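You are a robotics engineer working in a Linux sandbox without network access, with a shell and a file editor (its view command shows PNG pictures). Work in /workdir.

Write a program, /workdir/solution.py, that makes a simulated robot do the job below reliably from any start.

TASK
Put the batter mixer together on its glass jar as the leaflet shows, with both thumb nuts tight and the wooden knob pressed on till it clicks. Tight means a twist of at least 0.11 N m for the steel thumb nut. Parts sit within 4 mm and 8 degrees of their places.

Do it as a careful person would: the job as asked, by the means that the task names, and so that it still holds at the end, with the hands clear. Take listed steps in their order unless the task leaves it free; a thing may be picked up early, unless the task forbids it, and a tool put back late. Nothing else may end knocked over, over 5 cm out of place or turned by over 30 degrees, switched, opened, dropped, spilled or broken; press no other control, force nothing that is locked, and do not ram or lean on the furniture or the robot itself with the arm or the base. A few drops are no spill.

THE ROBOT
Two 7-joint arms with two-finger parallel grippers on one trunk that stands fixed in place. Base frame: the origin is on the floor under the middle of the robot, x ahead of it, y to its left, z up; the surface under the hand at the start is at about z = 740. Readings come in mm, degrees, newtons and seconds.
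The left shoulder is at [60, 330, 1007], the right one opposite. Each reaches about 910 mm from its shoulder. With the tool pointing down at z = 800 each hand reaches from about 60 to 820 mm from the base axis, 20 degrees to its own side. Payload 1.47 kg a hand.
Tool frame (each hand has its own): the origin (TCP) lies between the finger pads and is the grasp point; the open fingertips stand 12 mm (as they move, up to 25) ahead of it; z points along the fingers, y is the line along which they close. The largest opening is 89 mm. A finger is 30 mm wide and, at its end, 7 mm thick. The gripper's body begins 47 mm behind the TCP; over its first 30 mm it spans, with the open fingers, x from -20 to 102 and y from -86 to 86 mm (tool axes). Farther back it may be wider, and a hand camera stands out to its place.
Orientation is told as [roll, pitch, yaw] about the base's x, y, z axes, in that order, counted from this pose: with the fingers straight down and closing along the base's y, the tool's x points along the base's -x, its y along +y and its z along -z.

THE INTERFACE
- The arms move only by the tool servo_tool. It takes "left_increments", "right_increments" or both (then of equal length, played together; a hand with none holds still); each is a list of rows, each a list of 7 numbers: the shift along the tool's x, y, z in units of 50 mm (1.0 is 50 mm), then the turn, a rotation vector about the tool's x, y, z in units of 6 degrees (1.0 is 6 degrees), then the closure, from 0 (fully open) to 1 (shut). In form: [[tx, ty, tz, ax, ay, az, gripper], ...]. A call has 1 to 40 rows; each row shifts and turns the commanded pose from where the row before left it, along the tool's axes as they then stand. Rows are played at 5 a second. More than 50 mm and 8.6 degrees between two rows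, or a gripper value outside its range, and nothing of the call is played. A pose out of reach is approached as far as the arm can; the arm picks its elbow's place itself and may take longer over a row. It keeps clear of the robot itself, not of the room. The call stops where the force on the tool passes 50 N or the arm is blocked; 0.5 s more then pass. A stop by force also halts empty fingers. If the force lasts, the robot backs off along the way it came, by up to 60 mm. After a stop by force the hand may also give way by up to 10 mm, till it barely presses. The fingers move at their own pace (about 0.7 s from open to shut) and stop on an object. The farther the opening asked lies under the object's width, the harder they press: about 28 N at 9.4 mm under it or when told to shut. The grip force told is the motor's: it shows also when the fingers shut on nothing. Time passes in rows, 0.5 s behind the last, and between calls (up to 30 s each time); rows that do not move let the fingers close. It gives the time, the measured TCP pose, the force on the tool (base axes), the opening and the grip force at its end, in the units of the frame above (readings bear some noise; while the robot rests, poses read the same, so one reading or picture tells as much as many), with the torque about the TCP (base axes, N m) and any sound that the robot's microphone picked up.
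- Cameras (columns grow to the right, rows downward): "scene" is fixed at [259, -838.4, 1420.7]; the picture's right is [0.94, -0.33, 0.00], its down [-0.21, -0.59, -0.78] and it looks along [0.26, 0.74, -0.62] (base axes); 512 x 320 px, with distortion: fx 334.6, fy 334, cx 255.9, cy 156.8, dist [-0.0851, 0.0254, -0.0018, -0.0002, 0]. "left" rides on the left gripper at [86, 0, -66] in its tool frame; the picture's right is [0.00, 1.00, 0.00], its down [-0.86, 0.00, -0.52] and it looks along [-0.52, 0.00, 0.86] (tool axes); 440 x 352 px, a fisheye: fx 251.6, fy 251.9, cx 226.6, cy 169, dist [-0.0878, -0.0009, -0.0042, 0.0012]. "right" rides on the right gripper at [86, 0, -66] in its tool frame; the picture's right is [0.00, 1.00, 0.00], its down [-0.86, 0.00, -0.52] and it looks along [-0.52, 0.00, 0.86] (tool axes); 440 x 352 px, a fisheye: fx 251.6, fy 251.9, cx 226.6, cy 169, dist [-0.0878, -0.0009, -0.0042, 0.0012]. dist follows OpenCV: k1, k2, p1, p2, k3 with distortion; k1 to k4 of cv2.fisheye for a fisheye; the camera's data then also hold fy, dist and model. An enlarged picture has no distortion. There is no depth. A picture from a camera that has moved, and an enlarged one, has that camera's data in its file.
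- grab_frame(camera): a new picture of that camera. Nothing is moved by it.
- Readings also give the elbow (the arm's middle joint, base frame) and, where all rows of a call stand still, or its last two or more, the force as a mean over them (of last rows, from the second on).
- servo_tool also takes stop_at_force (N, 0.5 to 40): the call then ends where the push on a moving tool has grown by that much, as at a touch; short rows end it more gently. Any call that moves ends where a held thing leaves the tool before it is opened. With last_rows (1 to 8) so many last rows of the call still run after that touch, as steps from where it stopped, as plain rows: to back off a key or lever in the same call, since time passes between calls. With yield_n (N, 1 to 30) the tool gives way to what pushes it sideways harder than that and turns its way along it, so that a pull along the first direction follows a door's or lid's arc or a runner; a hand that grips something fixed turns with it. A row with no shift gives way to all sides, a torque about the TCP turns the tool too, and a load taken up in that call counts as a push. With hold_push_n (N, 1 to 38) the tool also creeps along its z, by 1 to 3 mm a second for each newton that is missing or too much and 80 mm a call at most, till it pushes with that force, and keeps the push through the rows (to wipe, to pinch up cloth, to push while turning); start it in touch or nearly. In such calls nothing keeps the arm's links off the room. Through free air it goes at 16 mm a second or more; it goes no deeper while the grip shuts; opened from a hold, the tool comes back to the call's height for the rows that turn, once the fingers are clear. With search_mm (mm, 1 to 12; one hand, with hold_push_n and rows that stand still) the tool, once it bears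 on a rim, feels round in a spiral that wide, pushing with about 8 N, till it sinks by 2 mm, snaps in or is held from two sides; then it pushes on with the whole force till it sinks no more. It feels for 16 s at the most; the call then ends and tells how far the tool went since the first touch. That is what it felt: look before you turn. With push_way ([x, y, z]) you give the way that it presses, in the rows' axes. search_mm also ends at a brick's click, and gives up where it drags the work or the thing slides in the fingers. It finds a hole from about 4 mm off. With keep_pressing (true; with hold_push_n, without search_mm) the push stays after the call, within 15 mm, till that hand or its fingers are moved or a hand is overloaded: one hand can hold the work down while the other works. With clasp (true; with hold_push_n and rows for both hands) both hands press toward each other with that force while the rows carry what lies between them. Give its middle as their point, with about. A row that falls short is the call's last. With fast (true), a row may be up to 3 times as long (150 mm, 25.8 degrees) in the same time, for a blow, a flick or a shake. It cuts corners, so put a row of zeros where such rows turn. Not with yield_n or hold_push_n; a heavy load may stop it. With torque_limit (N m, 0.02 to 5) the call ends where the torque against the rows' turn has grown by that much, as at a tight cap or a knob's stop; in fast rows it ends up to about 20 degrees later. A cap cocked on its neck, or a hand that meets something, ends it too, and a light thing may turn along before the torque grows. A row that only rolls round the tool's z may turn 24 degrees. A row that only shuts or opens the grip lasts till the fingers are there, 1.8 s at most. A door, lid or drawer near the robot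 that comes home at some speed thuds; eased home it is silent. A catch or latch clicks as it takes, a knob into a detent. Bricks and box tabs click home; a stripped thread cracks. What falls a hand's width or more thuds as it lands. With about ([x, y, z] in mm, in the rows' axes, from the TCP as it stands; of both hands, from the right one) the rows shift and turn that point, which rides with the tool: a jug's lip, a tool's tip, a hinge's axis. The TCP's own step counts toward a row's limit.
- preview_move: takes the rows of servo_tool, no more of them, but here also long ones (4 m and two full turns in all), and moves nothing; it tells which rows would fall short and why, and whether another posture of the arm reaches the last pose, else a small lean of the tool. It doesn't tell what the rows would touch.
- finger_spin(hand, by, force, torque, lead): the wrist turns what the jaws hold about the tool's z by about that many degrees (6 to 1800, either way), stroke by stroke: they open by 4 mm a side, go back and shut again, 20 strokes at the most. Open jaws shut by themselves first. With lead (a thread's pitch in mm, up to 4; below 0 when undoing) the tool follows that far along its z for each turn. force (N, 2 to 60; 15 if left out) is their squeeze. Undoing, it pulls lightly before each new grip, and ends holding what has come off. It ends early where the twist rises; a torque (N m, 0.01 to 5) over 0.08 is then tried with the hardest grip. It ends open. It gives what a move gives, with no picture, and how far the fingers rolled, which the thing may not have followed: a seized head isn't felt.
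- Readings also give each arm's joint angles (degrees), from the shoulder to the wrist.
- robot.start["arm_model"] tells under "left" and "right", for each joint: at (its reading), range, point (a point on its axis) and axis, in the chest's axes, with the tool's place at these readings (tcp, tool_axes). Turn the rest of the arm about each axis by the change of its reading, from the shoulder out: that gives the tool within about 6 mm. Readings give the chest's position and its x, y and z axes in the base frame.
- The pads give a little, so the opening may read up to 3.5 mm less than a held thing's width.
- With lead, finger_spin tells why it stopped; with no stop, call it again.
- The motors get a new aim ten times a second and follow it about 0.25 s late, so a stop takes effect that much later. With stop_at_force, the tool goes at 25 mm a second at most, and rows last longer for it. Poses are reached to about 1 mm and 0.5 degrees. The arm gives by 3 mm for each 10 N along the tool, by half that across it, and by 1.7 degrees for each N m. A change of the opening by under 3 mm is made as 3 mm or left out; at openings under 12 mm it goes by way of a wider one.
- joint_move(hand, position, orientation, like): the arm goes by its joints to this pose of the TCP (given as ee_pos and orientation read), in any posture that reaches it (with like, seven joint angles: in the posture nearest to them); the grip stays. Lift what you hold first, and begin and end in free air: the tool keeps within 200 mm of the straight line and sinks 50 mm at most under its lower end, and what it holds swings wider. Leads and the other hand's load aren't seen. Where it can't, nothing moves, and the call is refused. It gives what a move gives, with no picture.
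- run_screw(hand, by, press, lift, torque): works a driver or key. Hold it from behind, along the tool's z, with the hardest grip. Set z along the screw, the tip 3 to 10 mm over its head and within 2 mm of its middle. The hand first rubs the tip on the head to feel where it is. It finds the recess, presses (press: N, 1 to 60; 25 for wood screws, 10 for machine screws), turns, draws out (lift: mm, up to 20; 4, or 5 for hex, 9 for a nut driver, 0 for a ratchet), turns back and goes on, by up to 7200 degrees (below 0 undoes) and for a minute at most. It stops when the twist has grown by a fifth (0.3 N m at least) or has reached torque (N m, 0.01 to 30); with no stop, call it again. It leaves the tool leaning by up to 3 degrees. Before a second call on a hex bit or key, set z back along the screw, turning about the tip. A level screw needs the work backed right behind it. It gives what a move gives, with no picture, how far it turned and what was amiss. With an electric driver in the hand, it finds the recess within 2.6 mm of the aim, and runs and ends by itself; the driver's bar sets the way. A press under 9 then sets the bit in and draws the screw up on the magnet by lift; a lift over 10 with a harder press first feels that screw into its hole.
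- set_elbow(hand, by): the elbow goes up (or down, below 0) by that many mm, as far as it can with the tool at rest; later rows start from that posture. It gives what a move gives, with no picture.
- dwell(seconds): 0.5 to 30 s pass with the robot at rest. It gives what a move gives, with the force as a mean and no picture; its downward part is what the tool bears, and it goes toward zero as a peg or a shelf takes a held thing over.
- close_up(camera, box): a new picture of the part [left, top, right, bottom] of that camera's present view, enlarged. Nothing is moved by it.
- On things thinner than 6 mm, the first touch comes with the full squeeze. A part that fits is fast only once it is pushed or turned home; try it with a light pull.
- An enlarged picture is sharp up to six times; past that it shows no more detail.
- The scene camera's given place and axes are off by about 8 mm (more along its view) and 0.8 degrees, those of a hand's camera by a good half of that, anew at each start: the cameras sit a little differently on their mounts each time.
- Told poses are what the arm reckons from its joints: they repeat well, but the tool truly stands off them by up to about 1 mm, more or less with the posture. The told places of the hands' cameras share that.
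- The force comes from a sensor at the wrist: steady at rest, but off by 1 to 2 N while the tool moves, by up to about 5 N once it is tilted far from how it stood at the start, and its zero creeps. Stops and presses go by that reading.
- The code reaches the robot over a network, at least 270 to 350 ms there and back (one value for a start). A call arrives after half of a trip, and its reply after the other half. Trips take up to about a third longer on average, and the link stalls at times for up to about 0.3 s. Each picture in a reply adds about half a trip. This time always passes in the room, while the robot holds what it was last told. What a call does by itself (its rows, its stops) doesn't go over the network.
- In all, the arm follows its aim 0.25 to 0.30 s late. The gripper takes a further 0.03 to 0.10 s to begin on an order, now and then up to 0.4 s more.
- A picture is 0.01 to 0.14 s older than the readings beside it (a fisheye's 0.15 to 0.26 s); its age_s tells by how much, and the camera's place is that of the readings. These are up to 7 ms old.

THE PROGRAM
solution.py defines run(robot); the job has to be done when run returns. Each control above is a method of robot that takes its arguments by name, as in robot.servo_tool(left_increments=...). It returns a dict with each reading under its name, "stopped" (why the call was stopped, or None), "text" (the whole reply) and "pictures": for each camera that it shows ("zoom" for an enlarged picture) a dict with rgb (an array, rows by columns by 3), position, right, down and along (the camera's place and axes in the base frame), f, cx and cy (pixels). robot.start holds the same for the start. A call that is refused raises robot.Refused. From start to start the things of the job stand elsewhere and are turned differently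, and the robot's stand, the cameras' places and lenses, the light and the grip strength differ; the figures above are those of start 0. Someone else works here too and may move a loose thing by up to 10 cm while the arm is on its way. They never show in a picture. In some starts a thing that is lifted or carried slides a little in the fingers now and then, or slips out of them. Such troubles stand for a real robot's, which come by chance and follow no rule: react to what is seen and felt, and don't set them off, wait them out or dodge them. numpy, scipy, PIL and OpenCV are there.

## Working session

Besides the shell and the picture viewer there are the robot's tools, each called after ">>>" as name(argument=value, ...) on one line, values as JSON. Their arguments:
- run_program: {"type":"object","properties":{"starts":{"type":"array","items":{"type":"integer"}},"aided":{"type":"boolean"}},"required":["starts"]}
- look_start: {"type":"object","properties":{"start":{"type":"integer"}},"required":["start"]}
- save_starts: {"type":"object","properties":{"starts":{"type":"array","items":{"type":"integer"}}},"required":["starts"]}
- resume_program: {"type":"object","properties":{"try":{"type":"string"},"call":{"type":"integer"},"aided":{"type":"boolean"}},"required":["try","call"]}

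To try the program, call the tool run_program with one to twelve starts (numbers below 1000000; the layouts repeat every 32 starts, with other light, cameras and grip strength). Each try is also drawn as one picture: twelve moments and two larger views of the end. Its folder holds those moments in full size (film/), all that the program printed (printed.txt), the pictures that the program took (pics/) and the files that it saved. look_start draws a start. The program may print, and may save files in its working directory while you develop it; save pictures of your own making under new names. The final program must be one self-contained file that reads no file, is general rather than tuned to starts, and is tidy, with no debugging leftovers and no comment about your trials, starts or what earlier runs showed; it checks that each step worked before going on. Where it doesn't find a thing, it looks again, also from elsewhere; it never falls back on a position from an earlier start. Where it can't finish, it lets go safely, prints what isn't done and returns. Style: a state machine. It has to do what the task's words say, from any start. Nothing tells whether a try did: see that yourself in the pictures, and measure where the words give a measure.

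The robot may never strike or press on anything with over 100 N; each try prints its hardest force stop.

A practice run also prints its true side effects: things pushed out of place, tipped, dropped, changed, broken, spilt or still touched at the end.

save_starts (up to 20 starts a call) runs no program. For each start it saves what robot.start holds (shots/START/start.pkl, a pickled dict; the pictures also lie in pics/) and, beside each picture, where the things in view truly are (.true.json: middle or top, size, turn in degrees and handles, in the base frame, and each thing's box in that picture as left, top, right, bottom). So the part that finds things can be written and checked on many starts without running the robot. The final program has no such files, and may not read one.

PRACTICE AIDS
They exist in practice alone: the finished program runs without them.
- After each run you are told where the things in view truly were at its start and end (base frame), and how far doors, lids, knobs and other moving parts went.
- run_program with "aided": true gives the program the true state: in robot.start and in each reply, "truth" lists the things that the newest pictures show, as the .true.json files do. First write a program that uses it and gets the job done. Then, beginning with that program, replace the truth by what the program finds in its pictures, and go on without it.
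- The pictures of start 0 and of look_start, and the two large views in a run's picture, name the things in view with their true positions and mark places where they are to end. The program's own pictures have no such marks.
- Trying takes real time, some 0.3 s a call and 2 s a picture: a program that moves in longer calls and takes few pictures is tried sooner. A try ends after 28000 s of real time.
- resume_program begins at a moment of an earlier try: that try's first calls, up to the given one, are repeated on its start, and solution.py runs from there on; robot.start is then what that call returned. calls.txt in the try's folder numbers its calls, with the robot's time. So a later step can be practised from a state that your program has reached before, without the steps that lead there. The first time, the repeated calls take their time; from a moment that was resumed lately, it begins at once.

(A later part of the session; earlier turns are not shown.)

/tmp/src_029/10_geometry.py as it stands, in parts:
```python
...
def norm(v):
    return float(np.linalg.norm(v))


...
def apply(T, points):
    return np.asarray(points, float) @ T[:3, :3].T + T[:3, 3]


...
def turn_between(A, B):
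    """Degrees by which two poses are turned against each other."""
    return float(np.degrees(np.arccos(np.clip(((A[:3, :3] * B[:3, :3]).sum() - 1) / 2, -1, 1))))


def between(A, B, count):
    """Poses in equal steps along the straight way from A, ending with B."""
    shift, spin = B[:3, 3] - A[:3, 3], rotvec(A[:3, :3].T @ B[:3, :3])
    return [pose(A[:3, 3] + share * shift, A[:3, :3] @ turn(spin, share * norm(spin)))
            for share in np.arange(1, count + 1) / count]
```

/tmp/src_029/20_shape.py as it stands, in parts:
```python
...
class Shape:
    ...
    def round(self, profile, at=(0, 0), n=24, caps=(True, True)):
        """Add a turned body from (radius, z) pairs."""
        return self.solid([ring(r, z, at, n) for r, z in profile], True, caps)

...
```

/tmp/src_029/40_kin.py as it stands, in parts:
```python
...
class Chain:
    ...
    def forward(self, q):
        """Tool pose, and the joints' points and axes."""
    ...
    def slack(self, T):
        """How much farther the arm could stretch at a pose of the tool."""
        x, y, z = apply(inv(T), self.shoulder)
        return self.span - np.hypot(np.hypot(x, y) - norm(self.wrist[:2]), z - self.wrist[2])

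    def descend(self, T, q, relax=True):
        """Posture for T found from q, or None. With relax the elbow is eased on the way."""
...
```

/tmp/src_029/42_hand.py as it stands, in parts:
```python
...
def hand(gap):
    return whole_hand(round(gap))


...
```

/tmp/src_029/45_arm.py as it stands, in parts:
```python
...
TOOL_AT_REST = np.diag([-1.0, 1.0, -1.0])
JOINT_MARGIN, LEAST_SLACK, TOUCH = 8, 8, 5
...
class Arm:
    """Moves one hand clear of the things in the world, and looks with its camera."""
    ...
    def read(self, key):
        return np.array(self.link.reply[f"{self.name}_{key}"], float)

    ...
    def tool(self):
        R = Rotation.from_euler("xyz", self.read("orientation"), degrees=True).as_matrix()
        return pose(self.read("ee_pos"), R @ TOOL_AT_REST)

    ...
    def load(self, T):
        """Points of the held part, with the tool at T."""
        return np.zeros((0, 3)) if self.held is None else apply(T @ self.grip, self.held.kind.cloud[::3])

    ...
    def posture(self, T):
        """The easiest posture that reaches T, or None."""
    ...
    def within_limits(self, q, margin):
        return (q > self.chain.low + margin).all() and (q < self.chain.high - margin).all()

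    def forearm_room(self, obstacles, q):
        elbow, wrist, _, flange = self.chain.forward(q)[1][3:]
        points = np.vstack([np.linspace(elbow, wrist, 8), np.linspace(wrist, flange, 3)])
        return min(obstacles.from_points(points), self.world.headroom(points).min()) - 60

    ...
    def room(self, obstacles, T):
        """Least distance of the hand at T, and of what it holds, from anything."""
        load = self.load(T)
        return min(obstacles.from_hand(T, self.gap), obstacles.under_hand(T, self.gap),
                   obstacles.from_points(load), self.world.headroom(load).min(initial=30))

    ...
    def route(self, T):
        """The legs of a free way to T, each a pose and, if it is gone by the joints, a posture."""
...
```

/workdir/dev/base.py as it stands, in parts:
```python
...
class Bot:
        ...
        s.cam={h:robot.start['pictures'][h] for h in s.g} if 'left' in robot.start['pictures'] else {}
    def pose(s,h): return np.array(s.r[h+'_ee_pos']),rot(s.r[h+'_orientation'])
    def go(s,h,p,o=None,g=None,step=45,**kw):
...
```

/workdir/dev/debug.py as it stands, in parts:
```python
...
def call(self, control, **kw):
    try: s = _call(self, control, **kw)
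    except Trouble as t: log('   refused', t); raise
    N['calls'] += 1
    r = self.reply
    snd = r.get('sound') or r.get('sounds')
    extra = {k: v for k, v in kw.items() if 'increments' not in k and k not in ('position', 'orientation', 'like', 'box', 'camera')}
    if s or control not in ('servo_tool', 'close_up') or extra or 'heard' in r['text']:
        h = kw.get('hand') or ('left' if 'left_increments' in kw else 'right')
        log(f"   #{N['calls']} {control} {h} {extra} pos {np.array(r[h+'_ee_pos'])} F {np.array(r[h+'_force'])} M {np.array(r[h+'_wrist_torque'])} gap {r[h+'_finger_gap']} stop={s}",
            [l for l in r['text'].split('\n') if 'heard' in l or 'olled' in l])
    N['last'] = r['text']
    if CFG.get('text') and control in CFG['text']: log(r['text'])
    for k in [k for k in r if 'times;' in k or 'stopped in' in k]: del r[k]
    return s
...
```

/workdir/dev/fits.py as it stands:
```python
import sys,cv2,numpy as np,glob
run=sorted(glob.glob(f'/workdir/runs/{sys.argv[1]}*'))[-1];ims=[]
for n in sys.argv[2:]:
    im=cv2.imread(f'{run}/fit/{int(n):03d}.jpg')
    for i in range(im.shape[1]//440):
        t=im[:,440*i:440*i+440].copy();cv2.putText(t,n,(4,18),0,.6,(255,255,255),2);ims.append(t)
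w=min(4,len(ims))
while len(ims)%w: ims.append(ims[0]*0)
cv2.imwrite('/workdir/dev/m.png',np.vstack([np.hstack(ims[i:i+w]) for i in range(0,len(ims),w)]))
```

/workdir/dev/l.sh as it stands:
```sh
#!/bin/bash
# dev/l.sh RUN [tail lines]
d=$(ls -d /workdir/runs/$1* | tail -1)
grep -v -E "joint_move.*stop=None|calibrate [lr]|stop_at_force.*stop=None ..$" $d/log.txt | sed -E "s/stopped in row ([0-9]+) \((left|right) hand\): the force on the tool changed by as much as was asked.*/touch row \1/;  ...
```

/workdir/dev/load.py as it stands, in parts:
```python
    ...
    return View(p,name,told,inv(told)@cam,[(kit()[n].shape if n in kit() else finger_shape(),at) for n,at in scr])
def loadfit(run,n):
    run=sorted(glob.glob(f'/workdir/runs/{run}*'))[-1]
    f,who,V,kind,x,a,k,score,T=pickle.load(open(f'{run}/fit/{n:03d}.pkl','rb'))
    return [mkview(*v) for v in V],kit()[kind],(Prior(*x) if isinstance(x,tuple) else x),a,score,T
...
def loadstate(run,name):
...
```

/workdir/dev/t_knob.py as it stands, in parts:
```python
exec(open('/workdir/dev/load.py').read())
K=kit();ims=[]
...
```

```bash
cd /workdir && python3 - <<'EOF'
import re
s=open('dev/load.py').read()
s=s.replace("""    run=sorted(glob.glob(f'/workdir/runs/{run}*'))[-1]
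""","""    run=rundir(run)
""")
s=s.replace("def loadfit","""def rundir(run):
    return f'/workdir/runs/{run}' if os.path.isdir(f'/workdir/runs/{run}') else sorted(glob.glob(f'/workdir/runs/{run}*'))[-1]
def loadfit""")
open('dev/load.py','w').write(s)
s=open('dev/fits.py').read().replace("run=sorted(glob.glob(f'/workdir/runs/{sys.argv[1]}*'))[-1]","run=(glob.glob(f'/workdir/runs/{sys.argv[1]}') or sorted(glob.glob(f'/workdir/runs/{sys.argv[1]}*')))[-1]")
open('dev/fits.py','w').write(s)
s=open('dev/l.sh').read().replace("d=$(ls -d /workdir/runs/$1* | tail -1)","d=/workdir/runs/$1; [ -d $d ] || d=$(ls -d /workdir/runs/$1* | tail -1)")
open('dev/l.sh','w').write(s)
EOF
cat > /tmp/a.py <<'EOF'
exec(open('/workdir/dev/load.py').read())
def segs(a):
    q=a.read('joint angles');T,p,ax=a.chain.forward(q)
    P=[p[1]*[1,1,0]+[0,0,740],p[1],p[2],p[3],p[4],p[6]]
    d={n:np.linspace(A,B,15) for n,A,B in zip(['base','upper','elb','fore','wrist'],P,P[1:])}
    d['hand']=apply(T,hand(a.gap).points)
    return d
for s,n,w in [(1,278,1),(3,658,0),(3,669,1),(3,674,1),(3,679,1),(2,334,1)]:
    j=loadstate(f'030_start{s}',f'{n}_choose');a=j.arms[w];b=j.arms[1-w]
    A,B=segs(a),segs(b)
    r=sorted((cKDTree(B[m]).query(A[k])[0].min(),k,m) for k in A for m in B)
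    print(s,n,[(round(x),k,m) for x,k,m in r[:5]],'minx',{k:v[v[:,0].argmin()].round() for k,v in A.items() if k in('fore','wrist','hand')})
# least distances in all states
import collections
out=[]
for f in glob.glob('/workdir/runs/030_start*/state/*.pkl'):
    j=loadstate(f.split('/')[3],os.path.basename(f)[:-4]);A,B=segs(j.arms[0]),segs(j.arms[1])
    r=min((cKDTree(B[m]).query(A[k])[0].min(),k,m) for k in A for m in B if 'hand' not in(k,m))
    out.append((r,f[14:]))
for o in sorted(out)[:25]: print(o)
EOF
python3 /tmp/a.py
```

```text
1 278 [(117, 'hand', 'upper'), (132, 'hand', 'base'), (204, 'fore', 'upper'), (204, 'wrist', 'upper'), (207, 'hand', 'hand')] minx {'fore': array([ 119., -190., 1263.]), 'wrist': array([ 131.,  146., 1161.]), 'hand': array([  77.,  206., 1075.])}
3 658 [(68, 'hand', 'upper'), (110, 'hand', 'fore'), (116, 'hand', 'elb'), (125, 'hand', 'base'), (153, 'fore', 'fore')] minx {'fore': array([  95.,  198., 1272.]), 'wrist': array([ 123., -148., 1222.]), 'hand': array([  64., -244., 1171.])}
3 669 [(216, 'hand', 'upper'), (228, 'hand', 'base'), (299, 'hand', 'elb'), (300, 'wrist', 'base'), (300, 'wrist', 'upper')] minx {'fore': array([ -20.,   29., 1198.]), 'wrist': array([ -20.,   29., 1198.]), 'hand': array([ -88.,   65., 1134.])}
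3 674 [(77, 'hand', 'upper'), (78, 'hand', 'base'), (200, 'wrist', 'base'), (200, 'wrist', 'upper'), (209, 'fore', 'upper')] minx {'fore': array([  30.,  165., 1151.]), 'wrist': array([  30.,  165., 1151.]), 'hand': array([ -17.,  222., 1058.])}
3 679 [(61, 'hand', 'base'), (112, 'hand', 'upper'), (167, 'fore', 'base'), (167, 'wrist', 'base'), (170, 'fore', 'upper')] minx {'fore': array([  14., -105., 1197.]), 'wrist': array([ 39., 165., 974.]), 'hand': array([-16., 221., 879.])}
2 334 [(104, 'hand', 'upper'), (105, 'hand', 'base'), (185, 'hand', 'hand'), (224, 'fore', 'upper'), (224, 'wrist', 'upper')] minx {'fore': array([ 106., -178., 1259.]), 'wrist': array([ 155.,  142., 1123.]), 'hand': array([  91.,  182., 1058.])}
((np.float64(152.99813520653302), 'fore', 'fore'), '030_start3/state/658_choose.pkl')
((np.float64(152.99813520653302), 'fore', 'fore'), '030_start3/state/658_find.pkl')
((np.float64(166.57371392554577), 'base', 'fore'), '030_start3/state/679_choose.pkl')
((np.float64(166.57371392554577), 'base', 'fore'), '030_start3/state/679_find.pkl')
((np.float64(166.8780646528845), 'base', 'fore'), '030_start3/state/678_pick.pkl')
((np.float64(166.8780646528845), 'base', 'fore'), '030_start3/state/678_plan.pkl')
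((np.float64(200.3674513795659), 'base', 'wrist'), '030_start3/state/674_choose.pkl')
((np.float64(200.3674513795659), 'base', 'wrist'), '030_start3/state/674_find.pkl')
((np.float64(204.07851578673822), 'upper', 'fore'), '030_start1/state/278_choose.pkl')
((np.float64(204.07851578673822), 'upper', 'fore'), '030_start1/state/278_find.pkl')
((np.float64(205.4430754376039), 'upper', 'fore'), '030_start1/state/287_choose.pkl')
((np.float64(205.4430754376039), 'upper', 'fore'), '030_start1/state/287_find.pkl')
((np.float64(215.79292097035656), 'fore', 'upper'), '030_start3/state/443_tighten.pkl')
((np.float64(224.33874746324108), 'upper', 'fore'), '030_start2/state/334_check.pkl')
((np.float64(224.33874746324108), 'upper', 'fore'), '030_start2/state/334_choose.pkl')
((np.float64(225.54574315399879), 'fore', 'upper'), '030_start6/state/142_pick.pkl')
((np.float64(225.54574315399879), 'fore', 'upper'), '030_start6/state/142_plan.pkl')
((np.float64(229.42448432594188), 'wrist', 'base'), '030_start1/state/508_fit.pkl')
((np.float64(230.96184100056024), 'base', 'fore'), '030_start7/state/187_choose.pkl')
((np.float64(230.96184100056024), 'base', 'fore'), '030_start7/state/187_find.pkl')
((np.float64(236.59838258396178), 'upper', 'wrist'), '030_start3/state/371_choose.pkl')
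((np.float64(236.59838258396178), 'upper', 'wrist'), '030_start3/state/371_find.pkl')
((np.float64(238.42855022494155), 'fore', 'upper'), '030_start6/state/73_choose.pkl')
((np.float64(238.42855022494155), 'fore', 'upper'), '030_start6/state/73_find.pkl')
((np.float64(238.42855022494155), 'fore', 'upper'), '030_start6/state/73_plan.pkl')
```

```bash
cd /workdir && cat > /tmp/a.py <<'EOF'
exec(open('/workdir/dev/load.py').read())
class Stop(Exception): pass
def why(self, obstacles, A, q, B):
    need = min(12, self.room(obstacles, A), self.room(obstacles, B)) - 1
    for T in between(A, B, int(max(norm(B[:3, 3] - A[:3, 3]) / 15, turn_between(A, B) / 6)) + 1):
        q0=q;q = self.chain.descend(T, q, relax=False)
        if q is None: print('     noik',T[:3,3],q0,self.chain.slack(T)); return None
        if not self.within_limits(q, JOINT_MARGIN): print('     limit',T[:3,3],q); return None
        if self.room(obstacles, T) < need or self.forearm_room(obstacles, q) < 5: print('     room',T[:3,3],self.room(obstacles,T),need,self.forearm_room(obstacles, q)); return None
    print('     ok',A[:3,3],B[:3,3],q); return q
Arm.follow=why
def go(self,T,gap=None):
    print(' go',self.name,self.tool[:3,3],self.tool[:3,2],self.read('joint angles'),'->',T[:3,3],T[:3,2],self.posture(T),'slack',self.chain.slack(self.tool),self.chain.slack(T))
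    if gap is not None and self.held is None: self.link.reply[self.name+'_finger_gap']=gap
    legs=self.route(T)
    r=self.link.reply;r[self.name+'_ee_pos']=T[:3,3];r[self.name+'_orientation']=Rotation.from_matrix(T[:3, :3] @ TOOL_AT_REST).as_euler("xyz", degrees=True);r[self.name+'_joint angles']=self.posture(T);self.aim=T
Arm.go=go
def st(*a,**k): raise Stop()
Arm.look=Arm.line=st
Arm.jaws=lambda self,g:self.link.reply.update({self.name+'_finger_gap':g})
for s,n in [(4,'337_fit'),(1,'447_tighten'),(1,'493_find'),(7,sys.argv[1])]:
    j=loadstate(f'030_start{s}',n);print('=====',s,n)
    try: getattr(j,n.split('_')[1])()
    except Exception as e: print(repr(e))
EOF
ls runs/030_start7/state | grep tighten; python3 /tmp/a.py $(ls runs/030_start7/state | grep tighten | head -1 | sed s/.pkl//)
```

```text
428_tighten.pkl
438_tighten.pkl
447_tighten.pkl
533_tighten.pkl
===== 4 337_fit
 go left [657.6 -25.  827.8] [-0.09 -0.69 -0.72] [  10.3   49.9   13.8   77.1   42.5   52.8 -105.1] -> [ 565.71   51.74 1006.39] [-0.   -0.49 -0.87] [ 16.13  11.69   3.74 101.71  31.03  59.97 -84.5 ] slack 76.68267392698294 151.49511738089
     room [651.47 -19.88 839.71] 9.686500097518405 11 40.0
     room [657.6  -25.   871.34] 10.53665930916378 11 40.0
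     ok [ 565.71   51.74 1006.39] [ 565.71   51.74 1006.39] [ 16.13  11.69   3.74 101.71  31.03  59.97 -84.5 ]
     room [651.47 -19.88 839.71] 9.686500097518405 11 40.0
     room [657.6  -25.   871.73] 10.591302053816992 11 40.0
     ok [ 565.71   51.74 1051.31] [ 565.71   51.74 1006.39] [ 16.56  11.69   3.27 101.7   31.14  60.02 -84.57]
     room [652.19 -20.49 840.95] 9.719436824655476 11 40.0
     room [655.56 -23.79 871.95] 9.529847837610356 11 40.0
     ok [ 565.71   51.74 1111.31] [ 565.71   51.74 1006.39] [ 16.75  11.69   3.06 101.69  31.18  60.03 -84.6 ]
     room [653.22 -21.35 841.3 ] 10.135492674940547 11 40.0
Trouble('no free way for the left arm')
===== 1 447_tighten
 go right [ 374.8  145.  1018.8] [ 0.02 -0.01 -1.  ] [ 55.5  18.4   1.8  84.9  -1.9  76.6 -92.2] -> [424.74 170.93 968.92] [ 0.  0. -1.] [ 48.53  30.45   7.6   75.38  -3.99  74.43 -78.83] slack 92.11808543197503 66.45386025539517
     ok [ 374.8  145.  1018.8] [424.74 170.93 968.92] [ 54.47  30.23  -0.76  75.47   0.38  74.3  -81.3 ]
 go left [ 329.6  478.  1100.4] [ 0.  0. -1.] [-16.4 -33.3  -8.5 124.8  -4.8  87.9 -23.2] -> [403.53  -8.74 941.56] [ 0.26  0.96 -0.1 ] [ 73.33  55.14 -10.32  66.75 -45.46 124.87 134.89] slack 238.24404998781444 55.2655924318326
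     room [ 350.72  338.93 1055.02] 6.922867425640447 11 40.0
     ok [ 403.53   -8.74 1028.4 ] [403.53  -8.74 941.56] [ 72.56  55.01  -8.98  66.71 -46.14 125.32 135.34]
     room [ 353.52  320.53 1077.11] 8.729633530632658 11 40.0
     ok [ 403.53   -8.74 1088.4 ] [403.53  -8.74 941.56] [ 72.23  54.98  -8.42  66.67 -46.44 125.51 135.51]
     room [ 356.48  301.01 1096.04] 8.48839212057398 11 22.438411642583276
     ok [ 329.6  478.  1100.4] [ 329.6   478.   1120.69] [-16.3  -32.47  -8.37 120.89  -4.59  91.04 -23.28]
     ok [ 403.53   -8.74 1148.4 ] [403.53  -8.74 941.56] [ 71.73  54.94  -7.57  66.61 -46.89 125.81 135.77]
     room [ 358.72  286.26 1131.61] 9.521850794053819 11 7.549548575906471
Trouble('no free way for the left arm')
===== 1 493_find
 go right [471.7  22.  978.4] [-0.45  0.77 -0.45] [   0.8   22.6   20.2  103.7   55.8   79.1 -123.5] -> [ 315.9  -263.87  811.81] [-0.67  0.39 -0.63] [ -62.34   29.29   59.32  133.9     1.03   75.77 -146.6 ] slack 169.2273724492265 278.5956831840741
     ok [471.7  22.  978.4] [ 315.9  -263.87  811.81] [ -11.76   15.61    8.38  133.1    19.03   79.53 -164.59]
Stop()
===== 7 428_tighten
 go right [438.8  26.6 997.9] [ 0.68  0.39 -0.63] [-12.7 -17.3  48.3 143.9 -53.8  -5.7  66.1] -> [524.86 118.98 968.9 ] [ 0.  0. -1.] [42.31 37.26  2.73 64.35 -1.68 78.43 -0.14] slack 350.10925583535544 41.719258644887304
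     ok [438.8  26.6 997.9] [524.86 118.98 968.9 ] [ 33.4   38.25  17.42  64.23 -10.87  79.03   4.37]
 go left [ 332.3  479.2 1099.9] [-0. -0. -1.] [ 57.7 -63.2 -42.7 119.9 -39.9 110.1  19.1] -> [483.39 -52.01 941.89] [ 0.5   0.86 -0.1 ] [ 72.61  58.92 -12.71  61.87 -56.43 112.03 125.29] slack 235.5078973753121 44.67344299353749
     room [ 417.53  179.54 1010.77] 8.351957004775263 11 40.0
     ok [ 483.39  -52.01 1028.96] [483.39 -52.01 941.89] [ 71.79  58.8  -11.19  61.76 -57.45 112.62 125.6 ]
     room [ 419.77  171.66 1058.83] 6.905752933743344 11 40.0
     ok [ 483.39  -52.01 1088.96] [483.39 -52.01 941.89] [ 71.49  58.76 -10.62  61.73 -57.82 112.83 125.72]
     room [ 418.05  177.7  1093.69] 9.976250742628926 11 40.0
     ok [ 332.3  479.2 1099.9] [ 332.3   479.2  1121.23] [ 58.53 -61.06 -41.61 115.96 -38.61 112.13  18.54]
     ok [ 483.39  -52.01 1148.96] [483.39 -52.01 941.89] [ 71.32  58.74 -10.3   61.71 -58.04 112.96 125.78]
     room [ 422.13  163.34 1137.72] 4.287106134726907 11 40.0
Trouble('no free way for the left arm')
```

```bash
cd /workdir && dev/l.sh 030_start2 400 190 | grep -v -E " off |^==" | head -120
```

```text
 stock plate 347,392; red gear 495,-287; bridge 420,-134; crank 222,-70; brass gear 506,80; brass gear 284,-171; beater 511,401; beater 591,256; thumb nut 339,-286; thumb nut 227,-267; knob 
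 calibrated 8 [-3.47 -1. 6.62] [0.07 0.23 0.02] [345.87 393.07 757.74] stray 0.80 a=0.74
 calibrated 8 [0.62 -2.35 -10.46] [-0.5 -1.11 0.47] [420.72 -129.72 759.9 ] stray 1.07 a=0.77
 fit17 identify l beater a=0.52 core [512.22 404.08 770.79] tilt 106.1 yaw 143.0
 plan left cost 3.2 gcost 0.0 tilt 1 side 144 pitch 105 g [-5.36 0. 43.56] room 30.0 open 11 1.3s
 fit18 take l beater a=0.49 core [512.68 403.93 770.77] tilt 106.0 yaw 142.3 d [0.46 -0.15 -0.03] r [0.1 -0.17 -0.09]
 fit19 held l beater a=0.49 core [513.04 403.62 815.42] d [-0.18 -0.05 0.2 ] r [0.01 -0.24 0.4 ]
 fit20 held l beater a=0.63 core [311.37 196.03 885.26] d [-0.04 -0.08 0.21] r [0.01 0.3 0.14]
 fit21 take r beater a=0.29 core [311.64 196.03 885.24] tilt 35.2 yaw -119.6 d [0.27 0. -0.02] r [-0.39 -0.2 0.13]
!! ['hand_over', 'take'] the beater has been moved
 stock rails 421,-130; plate 345,393; red gear 493,-281; bridge 419,-126; crank 223,-67; brass gear 504,83; brass gear 283,-161; beater 589,259; thumb nut 338,-283; thumb nut 226,-263; knob 
 fit22 held l beater a=0.61 core [324.53 227.54 888.48] d [0.19 0.01 0.53] r [0.02 1.26 -0.09]
 fit23 take r beater a=0.29 core [324.6 227.14 888.91] tilt 50.9 yaw -120.0 d [0.07 -0.4 0.42] r [-0.78 -0.24 -0.91]
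!! ['hand_over', 'take'] the beater has been moved
 stock rails 421,-130; plate 345,393; red gear 496,-283; bridge 421,-129; crank 223,-67; brass gear 285,-162; brass gear 506,78; beater 590,257; thumb nut 342,-280; thumb nut 226,-257; knob 
 fit24 held l beater a=0.50 core [317.56 226.89 945.81] d [-0.15 0.03 0.09] r [0.03 0.98 -0.29]
 fit25 take r beater a=0.50 core [318.52 227.41 945.6 ] tilt 37.5 yaw -91.2 d [0.96 0.53 -0.21] r [1.5 0.25 -0.76]
 fit26 held r beater a=0.49 core [318.66 226.16 944.4 ] d [0.11 0.2 -0.27] r [0.09 0.2 -0.01]
 fit27 inspect r jar a=0.37 core [414.06 71.71 764.65] tilt 0.6 yaw -89.1 d [3.16 1.4 0.65] r [0.43 -0.36 6.95]
 fit28 inspect r jar a=0.58 core [414.89 70.89 764.91] tilt 0.4 yaw -90.9
 fit29 held r beater a=0.57 core [400.3 96.57 938.02] d [0.01 0.18 0.35] r [0.08 0.26 0.09]
 fit30 inspect r jar a=0.49 core [415.39 71.38 764.92] tilt 0.5 yaw -91.0 d [-0.5 0.48 0.01] r [-0.31 -0.04 -0.11]
 fit31 inspect r jar a=0.47 core [415.16 71.47 764.95] tilt 0.7 yaw -90.8
 fit32 locate r beater a=0.50 core [401.22 96.94 824.87] tilt 0.9 yaw -0.9 d [1.29 -0.62 0.94] r [0.55 0.69 0.03]
 fit33 identify l beater a=0.49 core [591.58 258.79 754.79] tilt 92.4 yaw -162.1
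 plan left cost 3.6 gcost 2.0 tilt 2 side 106 pitch 90 g [-16.69 16.69 45. ] room 30.0 open 11 0.4s
 fit34 take l beater a=0.49 core [590.99 258.93 754.2 ] tilt 92.0 yaw -162.5 d [-0.59 0.14 -0.59] r [0.19 0.6 -0.04]
 fit35 held l beater a=0.49 core [590.86 259.55 799.19] d [-0.53 0.05 0.34] r [-0.28 0.77 -0.08]
 fit36 held l beater a=0.48 core [507.2 -29.43 888.37] d [-0.15 -0. 0.06] r [-0.11 -0.85 0.07]
 fit37 take r beater a=0.22 core [507.1 -29.12 888.65] tilt 50.5 yaw -32.6 d [-0.1 0.3 0.28] r [-0.4 0.69 0.46]
!! ['hand_over', 'take'] the beater has been moved
 stock rails 421,-130; plate 345,393; red gear 496,-283; bridge 421,-130; crank 223,-67; brass gear 505,81; brass gear 288,-163; thumb nut 343,-280; thumb nut 228,-261; knob 599,-246; stand 
 fit38 held l beater a=0.60 core [316.62 226.69 884. ] d [-0.05 -0.01 0.27] r [-0.04 -1.68 -0.03]
 fit39 take r beater a=0.35 core [317.36 226.59 883.11] tilt 37.6 yaw -39.4 d [0.73 -0.1 -0.9 ] r [0.55 -0.14 -0.88]
 fit40 held r beater a=0.50 core [317.58 227.15 883.06] d [0.15 0.15 -0.5 ] r [0.17 0.2 0.6 ]
 fit41 inspect r jar a=0.53 core [414.95 71.03 764.47] tilt 0.4 yaw -90.8 d [0.37 -0.43 -0.45] r [0.27 0.07 0.24]
 fit42 inspect r jar a=0.53 core [414.95 71.02 764.46] tilt 0.4 yaw -90.8
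 fit43 held r beater a=0.66 core [398.72 45.84 937.43] d [0.27 0.19 0.34] r [-0.02 0.23 0.28]
 fit44 inspect r jar a=0.35 core [414.76 70.89 765.27] tilt 0.6 yaw -90.7 d [0.14 -0.19 0.8 ] r [-0.33 -0.1 0.03]
 fit45 inspect r jar a=0.35 core [415.89 70.24 765.13] tilt 0.1 yaw -92.3
!! ['check', 'inspect'] the jar is not where it was
 stock rails 421,-130; plate 345,393; red gear 495,-281; bridge 421,-127; crank 222,-67; brass gear 504,83; brass gear 290,-161; beater 190,-412; thumb nut 341,-283; thumb nut 228,-262; knob
!! ['check', 'inspect', 'tour', 'go'] the right hand did not get where it was sent
 fit46 inspect r jar a=0.51 core [415.63 70.6 764.68] tilt 0.7 yaw -90.4 d [0.42 0.69 0.22] r [0.02 0.26 0.41]
 fit47 inspect r jar a=0.50 core [415.59 70.6 764.64] tilt 0.7 yaw -90.3
 fit48 locate r beater a=0.45 core [399.71 43.92 823.82] tilt 0.8 yaw -0.4 d [0.22 -0.64 0.13] r [0.74 0.31 -0.3 ]
 fit49 identify l plate a=0.78 core [345.82 392.76 763.71] tilt 0.1 yaw -153.5
 plan left cost 2.2 gcost 1.1 tilt 0 side -93 pitch 0 g [0. 9. 33.] room 30.0 open 11 2.2s
 fit50 take l plate a=0.71 core [346.04 392.5 763.67] tilt 0.1 yaw -153.5 d [0.22 -0.26 -0.04] r [0.03 -0.11 -0.03]
 fit51 held l plate a=0.63 core [346.04 392.52 808.87] d [0.12 -0.07 -0.01] r [0.15 -0.01 -0.36]
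 fit52 inspect l jar a=0.56 core [415.25 70.36 764.07] tilt 0.1 yaw -89.9 d [0.25 -0.38 -0.62] r [0.04 -0.69 0.49]
 fit53 locate l beater a=0.60 core [399.31 96.78 822.91] tilt 0.3 yaw 0.1 d [0.1 0.45 -0.15] r [-0.13 0.31 -0.22]
 fit54 locate l beater a=0.64 core [399.17 43.99 822.56] tilt 0.7 yaw 0.7 d [-0.15 -0.34 -0.51] r [0.67 -0.17 0.55]
 fit55 held l plate a=0.62 core [415.34 69.52 908.5 ] d [0.02 0.01 -0.09] r [-0.08 -0.09 -0.06]
 fit56 inspect l plate a=0.67 core [415.6 70.3 867.8] tilt 0.0 yaw -89.7 d [-0.01 0.18 0.03] r [0.09 -0.12 -0.03]
 fit57 identify l brass gear a=0.80 core [504.96 81.03 757.95] tilt 0.6 yaw -15.8
 plan left cost 21.0 gcost 4.5 tilt 45 side -136 pitch 45 g [3.95 6.6 30.66] room 0.6 open 11 2.9s
 fit58 take l brass gear a=0.81 core [504.97 81.28 758.01] tilt 0.9 yaw -15.7 d [0.02 0.24 0.06] r [0.36 -0.54 0.02]
 fit59 held l brass gear a=0.61 core [504.21 81.41 802.98] d [0.11 0.05 0.06] r [-0. -0.18 -0.49]
 fit60 inspect l plate a=0.69 core [415.64 70.56 867.78] tilt 0.1 yaw -89.6 d [-0.26 0.04 -0.01] r [0.04 -0.02 0.06]
 fit61 locate l beater a=0.47 core [399.26 96.48 823.36] tilt 0.1 yaw 0.2 d [-0.38 0.12 0.28] r [-0.03 -0.07 0.08]
 fit62 held l brass gear a=0.65 core [399.95 95.87 903. ] d [0.18 -0.04 -0.07] r [0.01 -0.46 0.05]
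 #410 left {saf: 5} pos [404. 103. 898.4] F [-0.5 1. -0.1] M [-0.13 0. 0.11] gap 22.8 stop=touch row 18
 fit63 inspect l plate a=0.69 core [415.64 70.42 867.74] tilt 0.0 yaw -89.9 d [0.14 0. -0.04] r [-0.09 0.01 -0.25]
 fit64 locate l brass gear a=0.74 core [400.34 96.99 873.68] tilt 0.7 yaw 0.3 d [1.01 0.55 -0.36] r [-0.65 -0.16 0.25]
 fit65 identify r brass gear a=0.39 core [285.62 -164.32 760.14] tilt 1.3 yaw 86.7
!! ['find', 'refute'] the brass gear is not where it seemed to be
 stock rails 421,-130; red gear 497,-283; bridge 421,-130; crank 223,-67; brass gear 288,-162; thumb nut 345,-280; thumb nut 229,-258; knob 601,-247; stand 505,326; stand 505,241; jar 416,70
 fit66 identify r brass gear a=0.53 core [283.9 -166.49 756.88] tilt 1.2 yaw 87.3
 plan left cost 6.1 gcost 3.8 tilt 1 side -85 pitch 0 g [0. 0. 28.88] room 30.0 open 11 2.9s
 fit67 take l brass gear a=0.79 core [284.14 -165.88 757.5 ] tilt 1.2 yaw 88.0 d [0.24 0.61 0.61] r [0.2 -0.33 0.7 ]
 fit68 held l brass gear a=0.66 core [285.05 -165.59 802.75] d [0.02 0.03 0.04] r [0.02 0.29 -0.08]
 fit69 inspect l plate a=0.68 core [415.93 70.57 867.46] tilt 0.1 yaw -89.9 d [-0.14 0.29 -0.28] r [-0.01 0.06 -0.02]
 fit70 locate l beater a=0.44 core [399.38 44.88 822.86] tilt 0.1 yaw 2.2 d [-0.39 0.32 0.1 ] r [-0.09 -0.08 1.74]
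 fit71 held l brass gear a=0.62 core [399.17 44.47 901.89] d [-0.08 0.01 0.03] r [0.03 0.73 -0.05]
 #491 left {saf: 5} pos [398.9 44.7 895.2] F [0.4 0. 0. ] M [0. 0.06 0. ] gap 22.4 stop=touch row 18
 fit72 inspect l plate a=0.68 core [415.75 70.19 867.95] tilt 0.1 yaw -89.9 d [0.37 -0.18 0.49] r [-0.04 -0.14 -0.02]
 fit73 locate l brass gear a=0.73 core [398.96 44.89 874.51] tilt 0.2 yaw 91.7 d [0.27 0.15 0.27] r [0.21 -0.06 -0.5 ]
 fit74 identify r red gear a=0.43 core [498.39 -287.1 761.1 ] tilt 0.4 yaw 32.3
 plan right cost 1.6 gcost 1.3 tilt 0 side -13 pitch 0 g [0. 0. 43.] room 30.0 open 11 2.9s
 fit75 take r red gear a=0.69 core [495.84 -286.98 761.06] tilt 0.4 yaw 32.0 d [-2.55 0.12 -0.04] r [0.35 -0.53 -0.36]
 fit76 held r red gear a=0.62 core [494.81 -287.9 806.02] d [-0.33 0.3 0.14] r [0.05 0.11 0.29]
 fit77 inspect r plate a=0.65 core [415.34 69.66 867.7 ] tilt 0.5 yaw -90.6 d [0.53 -0.42 -0.25] r [-0.03 0.61 -0.62]
 fit78 held r red gear a=0.54 core [424.06 68.08 907.61] d [-0.18 0.06 0.21] r [-0.04 -0.06 -0.19]
 fit79 inspect r plate a=0.66 core [415.07 70.41 868.1 ] tilt 0.5 yaw -90.5 d [-0.75 -0.28 0.39] r [-0.41 -0.43 0.07]
 fit80 locate r red gear a=0.65 core [424.12 70.38 877.4 ] tilt 0.5 yaw 89.9 d [0.08 0.14 -0. ] r [0.52 0.01 0.43]
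 fit81 identify r bridge a=0.78 core [420.71 -129.93 763.43] tilt 3.6 yaw 89.3
 plan right cost 6.3 gcost 3.6 tilt 4 side -91 pitch 0 g [0. 0. 26.74] room 10.6 open 11 1.5s
 fit82 take r bridge a=0.81 core [420.71 -130.28 763.89] tilt 2.6 yaw 88.9 d [0. -0.35 0.46] r [-0.01 -1.01 -0.31]
 fit83 held r bridge a=0.75 core [419.84 -130.42 808.5 ] d [0.2 0.22 0.5 ] r [0.05 -0.21 0.5 ]
 fit84 inspect r plate a=0.51 core [414.38 70.16 868.51] tilt 0.7 yaw -91.4 d [0.25 -0.69 0.41] r [-0.09 0.19 -0.91]
 fit85 inspect r plate a=0.49 core [414.33 70.11 868.43] tilt 0.6 yaw -91.3
 fit86 held r bridge a=0.70 core [423.41 68.66 935.83] d [-0.06 0.11 -0.07] r [0.05 0.29 0.07]
 fit87 inspect r plate a=0.42 core [414.27 70.28 868.37] tilt 0.5 yaw -90.8 d [-0.12 -0.11 -0.15] r [0.14 0.02 0.55]
 fit88 inspect r plate a=0.40 core [414.75 70.71 868.54] tilt 1.4 yaw -89.6
!! ['check', 'inspect'] the plate is not where it was
```

```bash
cd /workdir && dev/l.sh 030_start6 50 190 | grep -v -E " off "; echo; dev/l.sh 030_start7 35 190 | grep -v -E " off "; echo;  dev/l.sh 030_start10 50 190 | grep -v -E " off "
```

```text
== #593 t=1553 real=2751 knob: fit
 fit115 inspect l plate a=0.77 core [514.81 -31.5 868.19] tilt 0.2 yaw -102.0 d [0.09 0.04 0.11] r [-0.04 -0.09 -6.94]
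 fit116 locate l crank a=0.78 core [500.67 -30.9 914.94] tilt 2.1 yaw 175.3 d [-0.28 2.7 -0.56] r [0.14 2.1 6.96]
 refused joint_move was refused: it found no way there; nothing moved
 fit117 held l knob a=0.64 core [476.54 -28.58 965.98] d [-0.23 -0.01 0.08] r [0.01 -0.02 0.14]
== #617 t=1597 real=2807 knob: check
 fit118 inspect l plate a=0.77 core [514.84 -31.5 868.15] tilt 0.1 yaw -107.4 d [-0. 0.03 -0.04] r [0.21 0.12 -5.45]
 fit119 locate l knob a=0.73 core [476.59 -28.53 939.84] tilt 2.6 yaw 46.8 d [-2.88 -1.57 -0.71] r [-2.27 -1.33 -3.13]
== #624 t=1606 real=2816 knob: press
 #637 left {} pos [473.3 -32.7 972.9] F [-10.3 0.7 23.3] M [0.18 0.13 0.06] gap 0.0 stop=None ['heard: snap']
== #638 t=1639 real=2905 knob: check
 fit120 inspect l plate a=0.75 core [517.04 -31.81 868.43] tilt 0.2 yaw -110.1 d [-0.36 2.19 0.29] r [0.02 -0.28 -2.73]
 fit121 locate l knob a=0.20 core [481.05 -26.45 944.41] tilt 2.4 yaw 46.5 d [-1.31 -2.82 3.32] r [1.15 -2.13 2.41]
!! ['check'] the knob does not sit right
== #645 t=1646 real=2914 knob: choose
== #645 t=1646 real=2914 knob: check
 fit122 inspect l plate a=0.74 core [517.08 -31.87 869.07] tilt 0.1 yaw -107.9 d [0.05 0.06 0.64] r [0.06 0.18 2.12]
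 fit123 locate l knob a=0.26 core [480.75 -27.91 942.9 ] tilt 2.2 yaw 52.1 d [-1.7 -2.31 -1.69] r [-2.07 -0.69 3.25]
!! ['check'] the knob does not sit right
== #651 t=1653 real=2922 knob: choose
== #651 t=1653 real=2922 knob: check
 fit124 inspect l plate a=0.44 core [516.12 -32.58 869.25] tilt 0.8 yaw -110.3 d [0.96 -0.68 0.22] r [0.46 0.66 -2.53]
 fit125 inspect l plate a=0.78 core [517.18 -31.75 867.95] tilt 0.1 yaw -114.8
 fit126 locate l knob a=0.08 core [484.76 -23.22 944.68] tilt 1.0 yaw 45.2 d [0.03 -3.74 2.19] r [0.97 0.16 -0.37]
!! ['check'] the knob does not sit right
== #656 t=1659 real=2930 knob: choose
== #656 t=1659 real=2930 knob: check
 fit127 inspect l plate a=0.41 core [514.19 -32.12 867.99] tilt 0.2 yaw -114.5 d [1.52 -2.46 0.17] r [-0.19 0.08 -0.32]
 fit128 inspect l plate a=0.77 core [516.76 -31.8 868.2 ] tilt 0.1 yaw -120.7
 fit129 locate l knob a=0.11 core [486.26 -19.85 947.04] tilt 1.8 yaw 39.1 d [-0.02 -3.22 2.07] r [1.76 0.21 -0.66]
!! ['check'] the knob does not sit right
== #661 t=1666 real=2939 knob: choose
== #661 t=1666 real=2939 knob: check
 fit130 inspect l plate a=0.28 core [513.2 -29.93 867.07] tilt 0.3 yaw -119.0 d [0.13 -3.74 -0.84] r [-0.35 0.21 0.6 ]
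 fit131 inspect l plate a=0.72 core [516.97 -31.82 868.48] tilt 0.1 yaw -112.3
 fit132 locate l knob a=0.17 core [484.04 -23.72 950.96] tilt 1.8 yaw 48.3 d [-1.69 0.03 1.4 ] r [-0.49 -1.69 -0.32]
!! ['check'] the knob does not sit right
== #666 t=1674 real=2949 knob: choose
== #666 t=1674 real=2949 knob: check
 fit133 inspect l plate a=0.09 core [522.24 -34.55 869.61] tilt 0.2 yaw -108.5 d [0.67 5.18 1.47] r [0.02 0.12 1.61]
 fit134 inspect l plate a=0.78 core [516.96 -31.65 868.11] tilt 0.1 yaw -119.9
 fit135 locate l knob a=0.08 core [488.95 -21.67 960.31] tilt 1.2 yaw 42.7 d [-3.58 -0.36 3.02] r [-0.17 -1.17 -0.16]
!! ['check'] the knob does not sit right

== #620 t=1638 real=2816 knob: pick
 fit117 take r knob a=0.61 core [388.63 -71.03 764.18] tilt 79.7 yaw 144.1 d [0.67 0.03 0.15] r [0.08 0.09 0.01]
 fit118 held r knob a=0.53 core [388.88 -71.63 809.03] d [0.02 0.08 -0. ] r [-0.01 0.29 0.08]
== #632 t=1675 real=2844 knob: fit
 fit119 inspect r plate a=0.77 core [516.42 69.44 868.35] tilt 0.3 yaw -85.4 d [-0.8 0.61 0.19] r [0.23 0.12 3.83]
 fit120 locate r crank a=0.72 core [502.76 69.49 914.67] tilt 2.2 yaw 179.1 d [-0.18 -0.9 -1.37] r [-0.02 2.24 -4.3 ]
 refused joint_move was refused: it found no way there; nothing moved
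 fit121 held r knob a=0.50 core [478.29 69.72 966.83] d [0.02 0.07 -0.01] r [-0. -0.18 0.01]
 #650 right {saf: 5} pos [491. 57.1 964.9] F [-0.3 0.7 0.3] M [-0.12 -0.02 0.07] gap 24.8 stop=touch row 12
== #652 t=1713 real=2898 knob: check
 fit122 inspect r plate a=0.68 core [516.33 69.35 869.14] tilt 0.3 yaw -88.6 d [0.07 -0.09 0.79] r [0.06 -0.13 -3.18]
 fit123 locate r knob a=0.15 core [481.49 68.61 946.98] tilt 1.6 yaw -51.9 d [3.82 -0.5 -3.94] r [0.37 1.59 -2.81]
!! ['check'] the knob does not sit right
== #659 t=1724 real=2909 knob: choose
== #659 t=1724 real=2909 knob: check
 fit124 inspect r plate a=0.45 core [515.48 69.43 870.35] tilt 1.4 yaw -88.6 d [-0.09 -0.83 1.25] r [0.9 -0.85 0.16]
 fit125 inspect r plate a=0.76 core [516.36 68.64 867.96] tilt 0.0 yaw -84.2
 fit126 locate r knob a=0.33 core [479.2 67.49 941.37] tilt 2.2 yaw -47.9 d [-0.1 -1.44 -3.93] r [1.8 -1.33 -0.04]
== #665 t=1732 real=2919 knob: press
 #678 right {} pos [477.6 70.6 974.5] F [-5.3 0. 16.1] M [-0.08 -0.08 0.05] gap 0.0 stop=None ['heard: snap']
== #679 t=1767 real=2989 knob: check
 fit127 inspect r plate a=0.36 core [519.15 68.36 867.77] tilt 0.2 yaw -83.8 d [0.52 2.64 -0.06] r [0.03 0.16 0.88]
 fit128 inspect r plate a=0.74 core [516.69 69.23 867.97] tilt 0.2 yaw -89.5
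 fit129 locate r knob a=0.39 core [479.98 69.7 939.96] tilt 2.5 yaw -51.8 d [0.43 -3.15 -4.79] r [2.44 -0.67 1.91]
== #686 t=1775 real=3000 end: choose
== #686 t=1775 real=3000 end: finish

!! ['pick', 'go'] the left hand did not get where it was sent
== #675 t=1778 real=3033 knob: choose
== #675 t=1778 real=3033 knob: find
 fit122 identify r knob a=0.67 core [496.11 -24.36 764.03] tilt 79.8 yaw 153.5
 fit123 identify r stand a=0.20 core [488.59 -23.92 761.89] tilt 7.1 yaw -4.6
== #682 t=1800 real=3050 knob: plan
 plan right cost 6.7 gcost 1.7 tilt 35 side 180 pitch 45 g [16.88 -0. 34.39] room 30.0 open 11 1.5s
== #682 t=1800 real=3051 knob: pick
 fit124 take r knob a=0.76 core [495.28 -24.72 763.8 ] tilt 80.0 yaw 0.2 d [-0.84 -0.36 -0.23] r [-0.08 -0.17 -0.05]
 fit125 held r knob a=0.53 core [495.97 -25.52 808.98] d [-0.58 -0.09 -0.08] r [-0.01 0.01 -0.75]
== #694 t=1829 real=3071 knob: fit
 refused joint_move was refused: it found no way there; nothing moved
 fit126 inspect r plate a=0.72 core [613.8 68.74 867.72] tilt 0.1 yaw -96.7 d [0.32 -0.67 -0.01] r [0.01 -0.07 0.4 ]
 fit127 locate r crank a=0.68 core [599.76 68.35 913.9 ] tilt 2.1 yaw -179.7 d [0.22 0.65 -1.29] r [-0.23 2.09 -0.39]
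 refused joint_move was refused: it found no way there; nothing moved
 fit128 held r knob a=0.61 core [575.93 67.94 965.79] d [-0.06 -0.05 0.1 ] r [0. 0.15 -0.16]
 #717 right {saf: 5} pos [580.2 52.9 966.3] F [-0.1 -0.6 0.1] M [0.11 -0.05 -0.08] gap 24.8 stop=touch row 11
== #719 t=1878 real=3125 knob: check
 fit129 inspect r plate a=0.74 core [613.66 69.01 868.3 ] tilt 0.1 yaw -96.2 d [-0.25 -0.17 0.58] r [-0.02 0.04 0.42]
 fit130 locate r knob a=0.19 core [574.21 69.68 948.91] tilt 1.8 yaw -73.0 d [-2.01 -1.26 -2.78] r [1.76 -0.46 0.92]
!! ['check'] the knob does not sit right
== #726 t=1885 real=3132 knob: choose
== #726 t=1885 real=3132 knob: check
 fit131 inspect r plate a=0.78 core [613.79 68.68 869.06] tilt 0.4 yaw -89.9 d [0.31 0.16 0.78] r [0.02 0.28 6.29]
 fit132 locate r knob a=0.21 core [576.69 64.83 944.95] tilt 1.9 yaw -68.5 d [-1.33 0.63 -4.24] r [1.9 0. -1.94]
!! ['check'] the knob does not sit right
== #732 t=1892 real=3139 knob: choose
== #732 t=1892 real=3139 knob: find
 fit133 identify l knob a=0.69 core [575.78 69.15 939.96] tilt 2.8 yaw -1.2
 fit134 identify l stand a=0.21 core [576.35 69.24 944.94] tilt 6.4 yaw 3.3
== #740 t=1913 real=3154 knob: plan
 plan left cost 0.1 gcost 0.0 tilt 3 side 0 pitch 0 g [0. 0. 32.87] room 9.4 open 11 5.1s
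== #740 t=1913 real=3159 knob: pick
 fit135 take l knob a=0.67 core [576.1 68.96 940.03] tilt 2.8 yaw -0.0 d [0.32 -0.19 0.07] r [0.04 -0.03 -0.05]
 fit136 held l knob a=0.46 core [576.41 69.59 984.49] d [-0.08 0.1 0.33] r [0.01 -0.38 0.12]
== #750 t=1937 real=3179 knob: fit
 fit137 inspect l plate a=0.62 core [614.38 70.43 869.84] tilt 1.0 yaw -87.0 d [-1.72 0.58 0.8 ] r [0. -1.33 2.91]
 fit138 locate l crank a=0.73 core [599.84 69.06 914.8 ] tilt 2.4 yaw 179.2 d [0.53 -0.05 -5.86] r [0.42 2.32 -10.61]
 fit139 held l knob a=0.46 core [575.48 69.24 971.79] d [-0.13 -0.01 0.23] r [0.03 0.13 0.06]
== #764 t=1965 real=3215 knob: check
 fit140 inspect l plate a=0.37 core [614.88 72.9 869.4 ] tilt 1.4 yaw -83.4 d [-2.3 0.61 -0.27] r [-0.33 -0.29 3.22]
 fit141 inspect l plate a=0.80 core [614.78 68.91 867.98] tilt 0.1 yaw -84.0
 fit142 locate l knob a=0.17 core [579.54 67.89 945.9 ] tilt 1.4 yaw -24.7 d [0.18 3.43 -1.1 ] r [0.83 -1.07 2.17]
!! ['check'] the knob does not sit right
== #771 t=1973 real=3225 knob: choose
== #771 t=1973 real=3225 knob: check
 fit143 inspect l plate a=0.15 core [617.51 65.84 869.78] tilt 0.1 yaw -83.5 d [2.94 2.25 2.03] r [-0.06 -0.04 0.47]
 fit144 inspect l plate a=0.76 core [614.41 69.12 867.75] tilt 0.2 yaw -78.2
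 fit145 locate l knob a=0.06 core [577.73 61.3 950.44] tilt 1.1 yaw -18.2 d [-2. -1.43 -2.6 ] r [1.01 -0.4 -0.7 ]
!! ['check'] the knob does not sit right
```

```bash
cd /workdir && grep -h calibrated runs/030_start*/log.txt; grep "calibrate r" runs/030_start2/log.txt; python3 dev/fits.py 030_start2 9 10 11 12 13 14 15 16 21 23 37 65 87
```

```text
  calibrated 7 [3.96 1.1  5.98] [-0.47  0.1   0.49] [349.27 413.45 757.98] stray 0.41 a=0.76
  calibrated 8 [ -1.31   2.01 -11.56] [-0.31 -0.26  0.11] [420.08 -79.97 759.95] stray 0.40 a=0.83
  calibrated 8 [5.35 4.03 2.35] [ 0.01  0.05 -0.06] [496.79 351.19 757.91] stray 0.22 a=0.75
  calibrated 8 [ 3.1  -3.63  3.04] [ 0.07  0.06 -0.01] [ 619.15 -129.63  759.67] stray 0.72 a=0.78
  calibrated 8 [ 2.98 -0.61 -1.92] [-0.    0.21  0.1 ] [593.91 260.33 757.86] stray 0.32 a=0.77
  calibrated 8 [ 0.16 -1.14 -0.93] [0.22 0.28 0.04] [ 619.79 -229.41  759.63] stray 0.39 a=0.78
  calibrated 8 [-3.47 -1.    6.62] [0.07 0.23 0.02] [345.87 393.07 757.74] stray 0.80 a=0.74
  calibrated 8 [  0.62  -2.35 -10.46] [-0.5  -1.11  0.47] [ 420.72 -129.72  759.9 ] stray 1.07 a=0.77
  calibrated 8 [-5.02  1.22 -2.11] [0.63 0.12 0.11] [483.74 445.73 757.66] stray 0.26 a=0.73
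  calibrated 8 [-3.82 -0.52  8.44] [-0.43 -0.02  0.33] [420.3  -79.47 759.34] stray 0.44 a=0.63
  calibrated 8 [-1.55  1.95  3.25] [ 0.31  0.   -0.11] [460.23 193.92 757.85] stray 0.28 a=0.77
  calibrated 8 [-5.39  4.48  1.48] [0.26 0.11 0.21] [ 569.92 -280.25  759.66] stray 0.26 a=0.91
  calibrated 8 [ 2.54 -2.32 -0.67] [-0.15 -0.02 -0.1 ] [476.37 278.12 758.04] stray 0.30 a=0.76
  calibrated 8 [0.59 4.27 0.1 ] [-0.19  0.69  0.17] [ 519.68 -230.45  759.81] stray 0.23 a=0.87
  calibrated 8 [-4.15  2.63  0.81] [-0.18  0.15 -0.44] [376.96 218.09 758.03] stray 0.24 a=0.77
  calibrated 8 [ 1.81  2.22 -3.17] [ 0.03  0.1  -0.05] [ 520.45 -129.79  760.09] stray 0.34 a=0.80
  fit9 calibrate r bridge a=0.78 core [ 414.83 -133.17  754.54] tilt 0.9 yaw 90.1
  fit10 calibrate r bridge a=0.79 core [ 417.76 -138.29  749.72] tilt 7.5 yaw 89.1
  fit11 calibrate r bridge a=0.80 core [ 421.39 -122.74  754.82] tilt 0.5 yaw 90.2
  fit12 calibrate r bridge a=0.85 core [ 423.3  -121.59  755.9 ] tilt 1.9 yaw 89.4
  fit13 calibrate r bridge a=0.81 core [ 420.8  -136.87  754.82] tilt 1.3 yaw 90.1
  fit14 calibrate r bridge a=0.88 core [ 425.58 -124.18  754.58] tilt 1.2 yaw 90.3
  fit15 calibrate r bridge a=0.84 core [ 426.99 -133.26  754.29] tilt 0.7 yaw 89.9
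  fit16 calibrate r bridge a=0.91 core [ 423.32 -124.23  754.49] tilt 1.9 yaw 89.7
```

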